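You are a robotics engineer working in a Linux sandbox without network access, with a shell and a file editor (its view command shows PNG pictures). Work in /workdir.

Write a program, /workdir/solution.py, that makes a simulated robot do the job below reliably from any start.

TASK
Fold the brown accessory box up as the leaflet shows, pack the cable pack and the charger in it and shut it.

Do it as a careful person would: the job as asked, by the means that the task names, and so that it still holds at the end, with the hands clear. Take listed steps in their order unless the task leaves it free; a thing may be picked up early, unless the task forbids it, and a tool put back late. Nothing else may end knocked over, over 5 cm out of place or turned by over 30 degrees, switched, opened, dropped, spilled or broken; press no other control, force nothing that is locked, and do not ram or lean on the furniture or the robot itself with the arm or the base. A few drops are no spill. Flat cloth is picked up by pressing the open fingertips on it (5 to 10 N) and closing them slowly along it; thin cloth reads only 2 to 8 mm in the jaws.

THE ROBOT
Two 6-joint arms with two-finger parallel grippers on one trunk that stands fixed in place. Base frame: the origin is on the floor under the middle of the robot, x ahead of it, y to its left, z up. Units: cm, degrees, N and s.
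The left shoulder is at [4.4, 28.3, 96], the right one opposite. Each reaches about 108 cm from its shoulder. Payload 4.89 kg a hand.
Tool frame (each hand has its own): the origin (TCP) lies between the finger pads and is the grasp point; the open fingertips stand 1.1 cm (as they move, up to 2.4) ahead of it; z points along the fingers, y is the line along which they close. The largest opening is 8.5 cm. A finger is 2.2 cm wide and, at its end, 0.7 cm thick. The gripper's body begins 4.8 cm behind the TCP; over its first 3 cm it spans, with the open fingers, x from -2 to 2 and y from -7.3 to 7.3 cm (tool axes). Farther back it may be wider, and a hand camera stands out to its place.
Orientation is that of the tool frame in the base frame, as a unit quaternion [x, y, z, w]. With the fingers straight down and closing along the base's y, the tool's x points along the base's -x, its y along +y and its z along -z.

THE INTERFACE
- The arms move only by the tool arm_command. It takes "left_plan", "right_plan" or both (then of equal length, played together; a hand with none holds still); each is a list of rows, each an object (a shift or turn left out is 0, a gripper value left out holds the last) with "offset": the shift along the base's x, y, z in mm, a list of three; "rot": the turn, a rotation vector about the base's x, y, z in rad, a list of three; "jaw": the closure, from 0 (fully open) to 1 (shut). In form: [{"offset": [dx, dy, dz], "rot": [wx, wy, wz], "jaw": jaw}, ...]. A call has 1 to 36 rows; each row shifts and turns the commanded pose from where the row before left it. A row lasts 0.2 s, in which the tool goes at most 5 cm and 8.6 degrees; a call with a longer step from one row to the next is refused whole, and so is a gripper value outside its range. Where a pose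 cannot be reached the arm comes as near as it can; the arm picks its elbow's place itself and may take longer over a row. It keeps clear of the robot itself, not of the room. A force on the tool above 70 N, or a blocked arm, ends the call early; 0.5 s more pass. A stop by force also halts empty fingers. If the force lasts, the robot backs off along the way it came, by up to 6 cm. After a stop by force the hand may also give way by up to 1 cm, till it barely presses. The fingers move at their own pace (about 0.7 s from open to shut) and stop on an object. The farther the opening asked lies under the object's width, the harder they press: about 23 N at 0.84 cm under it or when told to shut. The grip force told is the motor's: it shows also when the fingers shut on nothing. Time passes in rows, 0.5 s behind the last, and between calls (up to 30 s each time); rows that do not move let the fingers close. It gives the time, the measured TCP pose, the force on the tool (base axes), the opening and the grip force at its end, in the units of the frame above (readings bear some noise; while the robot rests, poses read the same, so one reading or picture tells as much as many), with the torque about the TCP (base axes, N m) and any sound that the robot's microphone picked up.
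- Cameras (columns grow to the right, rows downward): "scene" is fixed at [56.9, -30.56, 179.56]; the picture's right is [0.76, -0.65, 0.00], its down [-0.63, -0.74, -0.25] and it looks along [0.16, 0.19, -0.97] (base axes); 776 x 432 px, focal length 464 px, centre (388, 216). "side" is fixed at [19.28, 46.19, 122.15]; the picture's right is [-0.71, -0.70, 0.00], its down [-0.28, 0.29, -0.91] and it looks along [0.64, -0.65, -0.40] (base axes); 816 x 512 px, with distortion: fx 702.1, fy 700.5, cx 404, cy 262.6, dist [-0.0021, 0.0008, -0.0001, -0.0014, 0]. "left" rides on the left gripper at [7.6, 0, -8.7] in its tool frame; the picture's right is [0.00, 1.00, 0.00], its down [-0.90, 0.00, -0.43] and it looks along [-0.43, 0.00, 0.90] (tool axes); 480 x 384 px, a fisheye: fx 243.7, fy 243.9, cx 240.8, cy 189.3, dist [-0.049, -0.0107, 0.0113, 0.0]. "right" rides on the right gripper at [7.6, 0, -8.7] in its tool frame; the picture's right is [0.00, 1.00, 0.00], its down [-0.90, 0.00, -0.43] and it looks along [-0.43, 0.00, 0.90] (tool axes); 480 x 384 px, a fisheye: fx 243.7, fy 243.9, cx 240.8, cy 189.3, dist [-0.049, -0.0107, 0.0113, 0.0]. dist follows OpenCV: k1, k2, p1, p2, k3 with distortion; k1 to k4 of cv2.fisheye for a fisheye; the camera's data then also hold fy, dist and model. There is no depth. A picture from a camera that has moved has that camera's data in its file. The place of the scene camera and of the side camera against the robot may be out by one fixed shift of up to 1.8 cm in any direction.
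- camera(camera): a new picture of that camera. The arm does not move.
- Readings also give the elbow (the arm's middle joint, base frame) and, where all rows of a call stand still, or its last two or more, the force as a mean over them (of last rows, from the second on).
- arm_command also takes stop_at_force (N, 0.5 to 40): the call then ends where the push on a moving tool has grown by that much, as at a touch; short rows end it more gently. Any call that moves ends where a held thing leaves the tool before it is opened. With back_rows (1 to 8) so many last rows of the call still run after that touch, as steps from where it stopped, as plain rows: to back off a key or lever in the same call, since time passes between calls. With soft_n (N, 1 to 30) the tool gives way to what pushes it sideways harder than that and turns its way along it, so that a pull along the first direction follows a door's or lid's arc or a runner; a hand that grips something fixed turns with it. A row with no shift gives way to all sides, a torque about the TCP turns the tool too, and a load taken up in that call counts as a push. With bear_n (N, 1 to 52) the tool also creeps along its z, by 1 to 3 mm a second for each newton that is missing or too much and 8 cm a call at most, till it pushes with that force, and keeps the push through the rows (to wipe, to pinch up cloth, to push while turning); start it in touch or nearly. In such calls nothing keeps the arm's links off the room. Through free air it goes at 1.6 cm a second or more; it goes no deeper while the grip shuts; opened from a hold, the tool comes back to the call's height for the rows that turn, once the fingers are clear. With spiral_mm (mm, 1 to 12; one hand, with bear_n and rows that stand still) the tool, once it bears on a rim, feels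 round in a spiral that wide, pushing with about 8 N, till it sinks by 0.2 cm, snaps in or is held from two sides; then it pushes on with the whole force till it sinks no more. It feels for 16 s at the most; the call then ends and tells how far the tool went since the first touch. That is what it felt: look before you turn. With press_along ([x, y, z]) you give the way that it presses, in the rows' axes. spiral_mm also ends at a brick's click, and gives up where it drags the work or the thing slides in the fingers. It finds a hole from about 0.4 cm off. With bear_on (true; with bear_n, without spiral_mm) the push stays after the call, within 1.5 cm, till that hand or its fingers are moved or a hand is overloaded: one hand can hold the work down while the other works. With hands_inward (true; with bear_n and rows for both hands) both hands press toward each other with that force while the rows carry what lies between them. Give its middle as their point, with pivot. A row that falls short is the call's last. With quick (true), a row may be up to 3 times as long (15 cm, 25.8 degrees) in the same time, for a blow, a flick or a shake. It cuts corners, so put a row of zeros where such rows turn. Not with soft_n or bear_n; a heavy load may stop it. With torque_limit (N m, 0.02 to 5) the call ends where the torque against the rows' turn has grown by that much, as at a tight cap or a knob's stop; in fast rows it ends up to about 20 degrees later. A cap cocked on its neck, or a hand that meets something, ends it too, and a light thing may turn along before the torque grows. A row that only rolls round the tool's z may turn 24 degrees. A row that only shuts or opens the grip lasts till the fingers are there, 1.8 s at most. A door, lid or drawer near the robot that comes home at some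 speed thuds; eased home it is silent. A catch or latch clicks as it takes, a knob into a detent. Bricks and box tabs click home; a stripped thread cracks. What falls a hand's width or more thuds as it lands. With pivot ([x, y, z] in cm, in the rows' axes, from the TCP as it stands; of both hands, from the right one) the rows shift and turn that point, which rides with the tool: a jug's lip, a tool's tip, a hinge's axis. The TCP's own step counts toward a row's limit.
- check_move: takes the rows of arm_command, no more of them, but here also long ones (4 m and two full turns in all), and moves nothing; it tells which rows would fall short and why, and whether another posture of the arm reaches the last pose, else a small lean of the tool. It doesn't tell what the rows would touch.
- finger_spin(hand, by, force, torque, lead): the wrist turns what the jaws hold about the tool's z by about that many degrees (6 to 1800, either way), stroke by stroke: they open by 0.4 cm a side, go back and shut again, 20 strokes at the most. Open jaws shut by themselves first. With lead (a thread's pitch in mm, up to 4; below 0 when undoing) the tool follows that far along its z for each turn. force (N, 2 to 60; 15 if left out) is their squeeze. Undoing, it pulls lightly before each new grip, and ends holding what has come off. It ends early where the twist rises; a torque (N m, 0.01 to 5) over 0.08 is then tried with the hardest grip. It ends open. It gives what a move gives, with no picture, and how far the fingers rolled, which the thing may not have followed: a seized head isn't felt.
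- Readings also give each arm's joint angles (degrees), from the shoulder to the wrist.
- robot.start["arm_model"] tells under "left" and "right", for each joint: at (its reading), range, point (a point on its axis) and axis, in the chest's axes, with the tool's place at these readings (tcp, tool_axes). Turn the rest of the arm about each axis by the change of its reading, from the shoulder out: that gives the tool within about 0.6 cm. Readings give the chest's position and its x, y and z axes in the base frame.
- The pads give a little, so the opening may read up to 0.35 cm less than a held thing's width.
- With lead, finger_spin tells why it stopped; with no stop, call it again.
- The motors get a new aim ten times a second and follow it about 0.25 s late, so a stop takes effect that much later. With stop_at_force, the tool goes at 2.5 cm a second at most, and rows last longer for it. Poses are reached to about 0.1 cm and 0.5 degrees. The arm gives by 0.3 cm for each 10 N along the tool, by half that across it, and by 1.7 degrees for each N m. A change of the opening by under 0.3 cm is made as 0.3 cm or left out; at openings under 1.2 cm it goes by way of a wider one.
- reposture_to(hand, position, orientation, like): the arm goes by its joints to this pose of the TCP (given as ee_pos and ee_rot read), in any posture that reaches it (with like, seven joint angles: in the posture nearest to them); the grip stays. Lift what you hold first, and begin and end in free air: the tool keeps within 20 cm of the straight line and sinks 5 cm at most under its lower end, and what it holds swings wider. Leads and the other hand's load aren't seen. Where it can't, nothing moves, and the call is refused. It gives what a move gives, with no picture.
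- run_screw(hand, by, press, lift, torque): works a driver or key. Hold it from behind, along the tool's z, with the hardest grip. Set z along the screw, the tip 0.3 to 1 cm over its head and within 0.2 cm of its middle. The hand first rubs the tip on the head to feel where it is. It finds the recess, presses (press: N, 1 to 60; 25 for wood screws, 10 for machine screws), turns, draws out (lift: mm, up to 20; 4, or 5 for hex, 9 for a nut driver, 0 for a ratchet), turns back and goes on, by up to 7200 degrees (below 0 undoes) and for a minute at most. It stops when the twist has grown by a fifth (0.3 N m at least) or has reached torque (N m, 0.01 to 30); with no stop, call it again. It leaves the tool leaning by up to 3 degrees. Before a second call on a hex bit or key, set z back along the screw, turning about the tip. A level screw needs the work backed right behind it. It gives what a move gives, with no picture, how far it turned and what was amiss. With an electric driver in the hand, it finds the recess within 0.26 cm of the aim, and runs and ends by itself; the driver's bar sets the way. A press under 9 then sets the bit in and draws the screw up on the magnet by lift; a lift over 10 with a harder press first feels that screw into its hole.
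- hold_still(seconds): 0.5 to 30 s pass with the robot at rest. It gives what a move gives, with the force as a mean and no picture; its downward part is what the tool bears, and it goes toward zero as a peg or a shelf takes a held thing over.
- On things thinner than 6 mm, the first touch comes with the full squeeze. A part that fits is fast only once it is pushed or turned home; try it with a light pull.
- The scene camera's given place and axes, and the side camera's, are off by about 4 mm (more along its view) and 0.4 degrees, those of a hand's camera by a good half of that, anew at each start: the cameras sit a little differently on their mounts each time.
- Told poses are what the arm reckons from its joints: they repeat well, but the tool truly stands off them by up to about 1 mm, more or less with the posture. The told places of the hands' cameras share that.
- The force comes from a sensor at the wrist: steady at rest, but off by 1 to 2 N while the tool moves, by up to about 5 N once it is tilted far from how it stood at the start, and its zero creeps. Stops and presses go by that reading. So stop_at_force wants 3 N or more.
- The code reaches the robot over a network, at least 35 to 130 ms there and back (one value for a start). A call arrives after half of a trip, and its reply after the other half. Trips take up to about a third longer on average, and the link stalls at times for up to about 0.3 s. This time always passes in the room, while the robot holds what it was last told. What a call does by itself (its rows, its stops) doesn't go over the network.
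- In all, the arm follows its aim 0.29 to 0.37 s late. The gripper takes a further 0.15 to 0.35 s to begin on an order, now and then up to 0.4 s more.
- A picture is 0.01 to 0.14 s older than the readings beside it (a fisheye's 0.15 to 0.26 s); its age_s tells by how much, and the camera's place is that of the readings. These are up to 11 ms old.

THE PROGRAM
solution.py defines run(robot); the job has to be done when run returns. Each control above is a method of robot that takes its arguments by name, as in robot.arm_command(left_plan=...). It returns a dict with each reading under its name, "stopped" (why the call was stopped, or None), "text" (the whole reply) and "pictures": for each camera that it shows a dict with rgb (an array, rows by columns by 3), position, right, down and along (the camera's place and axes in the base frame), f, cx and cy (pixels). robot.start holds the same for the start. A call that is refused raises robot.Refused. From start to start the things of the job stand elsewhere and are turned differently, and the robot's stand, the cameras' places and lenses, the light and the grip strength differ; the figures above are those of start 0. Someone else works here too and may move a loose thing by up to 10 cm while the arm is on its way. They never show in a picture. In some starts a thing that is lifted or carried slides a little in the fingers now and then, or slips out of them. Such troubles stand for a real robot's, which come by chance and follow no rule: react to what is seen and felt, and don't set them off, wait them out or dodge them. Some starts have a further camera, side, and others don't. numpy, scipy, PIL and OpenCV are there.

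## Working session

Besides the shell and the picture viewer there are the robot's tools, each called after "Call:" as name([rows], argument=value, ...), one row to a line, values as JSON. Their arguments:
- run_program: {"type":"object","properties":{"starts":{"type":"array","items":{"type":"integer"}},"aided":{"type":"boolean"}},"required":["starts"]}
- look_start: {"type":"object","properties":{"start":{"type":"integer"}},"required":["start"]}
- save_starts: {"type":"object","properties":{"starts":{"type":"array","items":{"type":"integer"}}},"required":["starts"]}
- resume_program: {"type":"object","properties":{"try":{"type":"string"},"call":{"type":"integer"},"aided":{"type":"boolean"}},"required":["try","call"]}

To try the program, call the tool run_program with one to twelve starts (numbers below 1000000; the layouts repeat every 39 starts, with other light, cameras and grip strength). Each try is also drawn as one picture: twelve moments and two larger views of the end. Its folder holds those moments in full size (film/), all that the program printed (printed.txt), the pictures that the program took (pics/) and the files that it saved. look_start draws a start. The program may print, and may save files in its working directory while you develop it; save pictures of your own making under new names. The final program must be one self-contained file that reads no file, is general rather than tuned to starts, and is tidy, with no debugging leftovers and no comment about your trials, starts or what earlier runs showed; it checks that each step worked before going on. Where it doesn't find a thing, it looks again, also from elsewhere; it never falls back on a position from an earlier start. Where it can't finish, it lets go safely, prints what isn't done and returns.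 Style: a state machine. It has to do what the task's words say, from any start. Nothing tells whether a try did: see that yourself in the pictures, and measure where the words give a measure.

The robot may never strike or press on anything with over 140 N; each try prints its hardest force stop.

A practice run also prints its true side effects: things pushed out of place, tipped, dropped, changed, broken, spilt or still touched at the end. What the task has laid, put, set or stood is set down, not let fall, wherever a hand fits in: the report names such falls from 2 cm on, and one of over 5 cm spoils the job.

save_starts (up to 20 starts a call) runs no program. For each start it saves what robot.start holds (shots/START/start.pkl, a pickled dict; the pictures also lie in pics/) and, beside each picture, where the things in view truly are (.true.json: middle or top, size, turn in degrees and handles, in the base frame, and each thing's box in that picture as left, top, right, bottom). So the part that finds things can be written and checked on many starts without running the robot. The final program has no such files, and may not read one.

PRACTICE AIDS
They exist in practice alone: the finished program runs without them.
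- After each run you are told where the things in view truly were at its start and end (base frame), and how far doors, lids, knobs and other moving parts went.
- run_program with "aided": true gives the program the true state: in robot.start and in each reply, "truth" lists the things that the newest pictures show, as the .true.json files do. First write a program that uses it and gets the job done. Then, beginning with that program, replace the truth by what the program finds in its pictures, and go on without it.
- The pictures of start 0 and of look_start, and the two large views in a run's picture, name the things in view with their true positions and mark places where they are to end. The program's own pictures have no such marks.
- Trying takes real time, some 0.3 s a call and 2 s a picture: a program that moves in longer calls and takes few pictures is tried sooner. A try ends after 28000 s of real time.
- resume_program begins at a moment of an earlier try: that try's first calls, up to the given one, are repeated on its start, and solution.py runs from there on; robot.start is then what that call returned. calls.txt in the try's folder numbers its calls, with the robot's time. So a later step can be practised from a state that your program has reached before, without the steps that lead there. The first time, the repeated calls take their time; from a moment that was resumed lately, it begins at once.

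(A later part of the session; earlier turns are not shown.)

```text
truly, parts that move: brown accessory box right back ear turns from 90 (shut) to 0 (open) degrees: 0 at the start, -67.7 to 144.5 on the way, 89.5 at the end; brown accessory box right lid wing turns from 90 (shut) to 0 (open) degrees: 0 at the start, 0 to 165.5 on the way, 96.7 at the end; brown accessory box right side turns from 90 (shut) to 0 (open) degrees: 0 at the start, 0 to 157.8 on the way, 89.5 at the end; brown accessory box back wall turns from 90 (shut) to 0 (open) degrees: -0 at the start, -0.2 to 90.5 on the way, 87.6 at the end; brown accessory box lid turns from 90 (shut) to 0 (open) degrees: 0 at the start, -0.1 to 92.4 on the way, 92.4 at the end; brown accessory box lid flap turns from 90 (shut) to 0 (open) degrees: 0 at the start, 0 to 115.3 on the way, 87.3 at the end; brown accessory box right front ear turns from 90 (shut) to 0 (open) degrees: -0 at the start, -67.8 to 144.9 on the way, 89.6 at the end; brown accessory box left lid wing turns from 90 (shut) to 0 (open) degrees: 0 at the start, 0 to 165 on the way, 96.4 at the end

start 123456: the program ran to its end; ended at 646 s after 279 calls; force stops 0; side effects: none; picture: runs/056_start123456/film.png
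truly, at the start (base frame, cm): brown accessory box middle [74.3, -14.8, 74.1], turned -166.0 degrees; cable pack middle [85.4, 15.1, 75.0], turned 43.0 degrees; brown accessory box inside top [74.3, -14.9, 74.3], turned -166.0 degrees; charger middle [62.6, 9.1, 75.1], turned 51.0 degrees; brown accessory box right back ear middle [64.3, -28.2, 74.1], turned to 0.0 degrees (shut 90.0, open 0.0); brown accessory box right side middle [61.8, -17.8, 74.1], turned to 0.0 degrees (shut 90.0, open 0.0); brown accessory box right lid wing middle [67.9, -38.4, 74.1], turned to 0.0 degrees (shut 90.0, open 0.0); brown accessory box right front ear middle [59.3, -7.3, 74.1], turned to -0.0 degrees (shut 90.0, open 0.0); brown accessory box back wall middle [76.8, -25.3, 74.1], turned to -0.0 degrees (shut 90.0, open 0.0); brown accessory box lid middle [79.2, -35.3, 74.1], turned to 0.0 degrees (shut 90.0, open 0.0); brown accessory box lid flap middle [81.5, -44.9, 74.1], turned to 0.0 degrees (shut 90.0, open 0.0); brown accessory box front wall middle [71.7, -4.2, 74.1], turned to -0.0 degrees (shut 90.0, open 0.0); brown accessory box wall top middle [71.0, -1.3, 74.1], turned to -0.0 degrees (shut 90.0, open 0.0)
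truly, at the end (base frame, cm): brown accessory box middle [64.1, -6.6, 74.1], turned 180.0 degrees; cable pack middle [61.6, -6.8, 75.3], turned 0.0 degrees; brown accessory box inside top [64.1, -6.7, 74.3], turned 180.0 degrees; charger middle [68.6, -6.8, 75.4], turned 90.0 degrees; brown accessory box wall top middle [64.1, 1.3, 79.5], turned to 88.5 degrees (shut 90.0, open 0.0); brown accessory box lid middle [64.1, -7.3, 79.4], turned to 92.9 degrees (shut 90.0, open 0.0); brown accessory box lid flap middle [64.1, 0.5, 77.1], turned to 86.9 degrees (shut 90.0, open 0.0); brown accessory box back wall middle [64.1, -14.8, 76.8], turned to 87.7 degrees (shut 90.0, open 0.0); brown accessory box front wall middle [64.1, 1.6, 76.8], turned to 89.5 degrees (shut 90.0, open 0.0); brown accessory box inner wall middle [64.1, 0.9, 76.9], turned to 90.7 degrees (shut 90.0, open 0.0); brown accessory box left front ear middle [71.4, 1.3, 76.8], turned to 89.6 degrees (shut 90.0, open 0.0); brown accessory box left back ear middle [71.4, -14.4, 76.8], turned to 89.5 degrees (shut 90.0, open 0.0); brown accessory box right back ear middle [56.9, -14.4, 76.8], turned to 89.5 degrees (shut 90.0, open 0.0); brown accessory box right front ear middle [56.9, 1.3, 76.8], turned to 89.6 degrees (shut 90.0, open 0.0); brown accessory box left lid wing middle [73.7, -7.0, 77.3], turned to 95.0 degrees (shut 90.0, open 0.0); brown accessory box left side middle [74.3, -6.6, 76.8], turned to 89.8 degrees (shut 90.0, open 0.0)
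truly, parts that move: brown accessory box right back ear turns from 90 (shut) to 0 (open) degrees: 0 at the start, -68.8 to 145.4 on the way, 89.5 at the end; brown accessory box right side turns from 90 (shut) to 0 (open) degrees: 0 at the start, 0 to 157.9 on the way, 89.7 at the end; brown accessory box right lid wing turns from 90 (shut) to 0 (open) degrees: 0 at the start, 0 to 163.4 on the way, 95.3 at the end; brown accessory box right front ear turns from 90 (shut) to 0 (open) degrees: -0 at the start, -68.8 to 144.5 on the way, 89.6 at the end; brown accessory box back wall turns from 90 (shut) to 0 (open) degrees: -0 at the start, -0.3 to 90.5 on the way, 87.7 at the end; brown accessory box lid turns from 90 (shut) to 0 (open) degrees: 0 at the start, -0.2 to 92.9 on the way, 92.9 at the end; brown accessory box lid flap turns from 90 (shut) to 0 (open) degrees: 0 at the start, 0 to 115.4 on the way, 86.9 at the end; brown accessory box front wall turns from 90 (shut) to 0 (open) degrees: -0 at the start, -0 to 90.4 on the way, 89.5 at the end
```

```bash
cd /workdir && cmp solution.py runs/056_start136/solution.py && cmp solution.py runs/055_start111/solution.py && echo same; grep -c "pickle\|truth\|open(" solution.py; cat runs/05[56]_*/printed.txt | cut -c1-130; python - <<'EOF'
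from PIL import Image, ImageDraw
import glob
ds=sorted(glob.glob('runs/05[56]_*')); W,H=250,200
im=Image.new('RGB',(6*W,4*H))
for i,d in enumerate(ds):
    p=Image.open(sorted(glob.glob(d+'/pics/*_right.png'))[-1]).crop((190,10,470,234)).resize((W,H)); ImageDraw.Draw(p).text((3,3),d.split('start')[1],fill='yellow')
    im.paste(p,(i%6*W,i//6*H))
im.save('/tmp/ends.png')
EOF
```

```text
same
0
Trouble in packing the cable pack and the charger: stopped in row 6 (left hand): the force on the tool changed by as much as was a
Trouble in packing the cable pack and the charger: stopped in row 6 (left hand): the force on the tool changed by as much as was a
Trouble in folding the sides: stopped in row 5 (left hand): the held thing left the tool; the commanded pose is now the measured o
Trouble in packing the cable pack and the charger: stopped in row 7 (left hand): the held thing left the tool; the commanded pose 
```

View /tmp/ends.png

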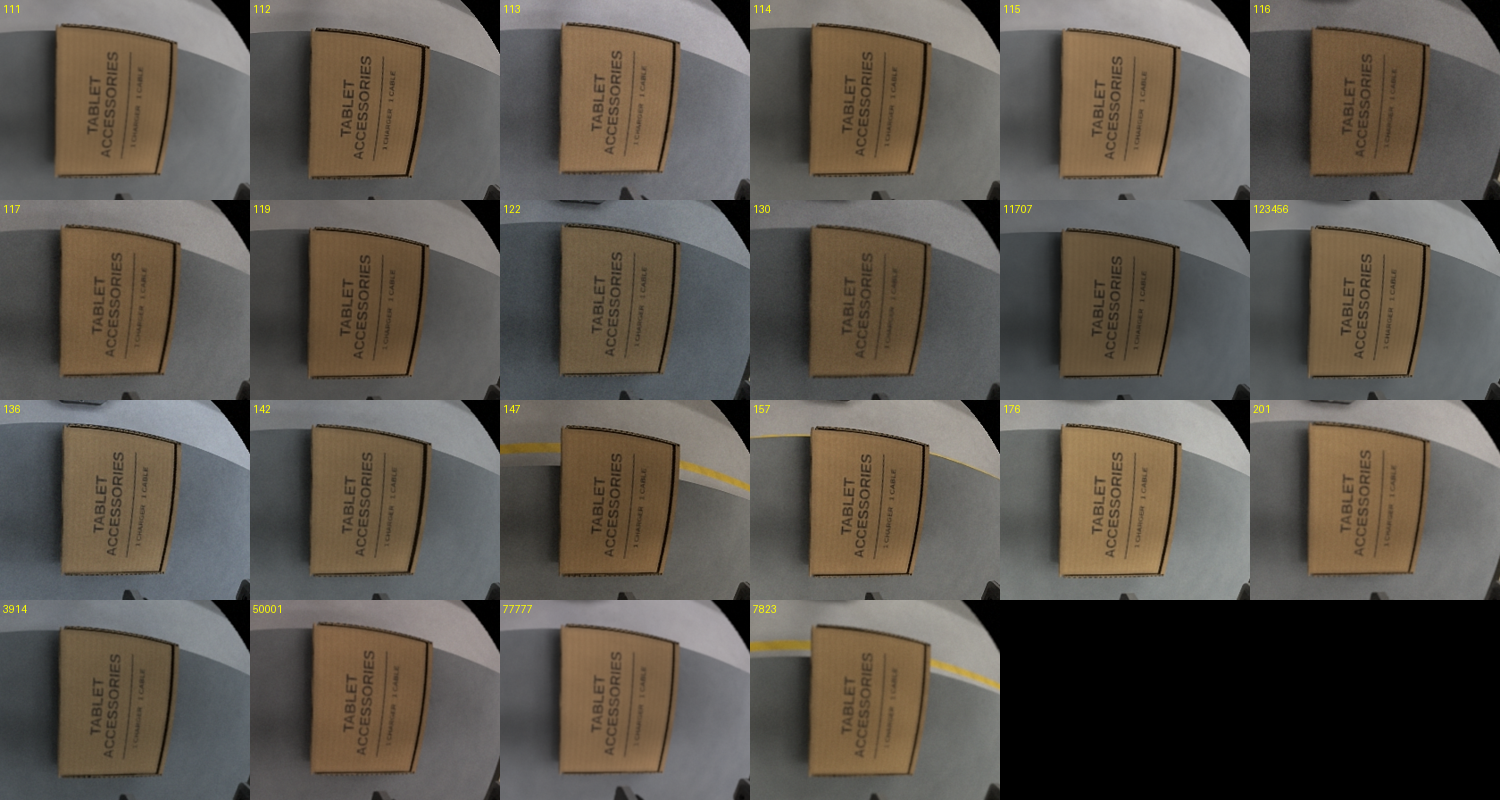

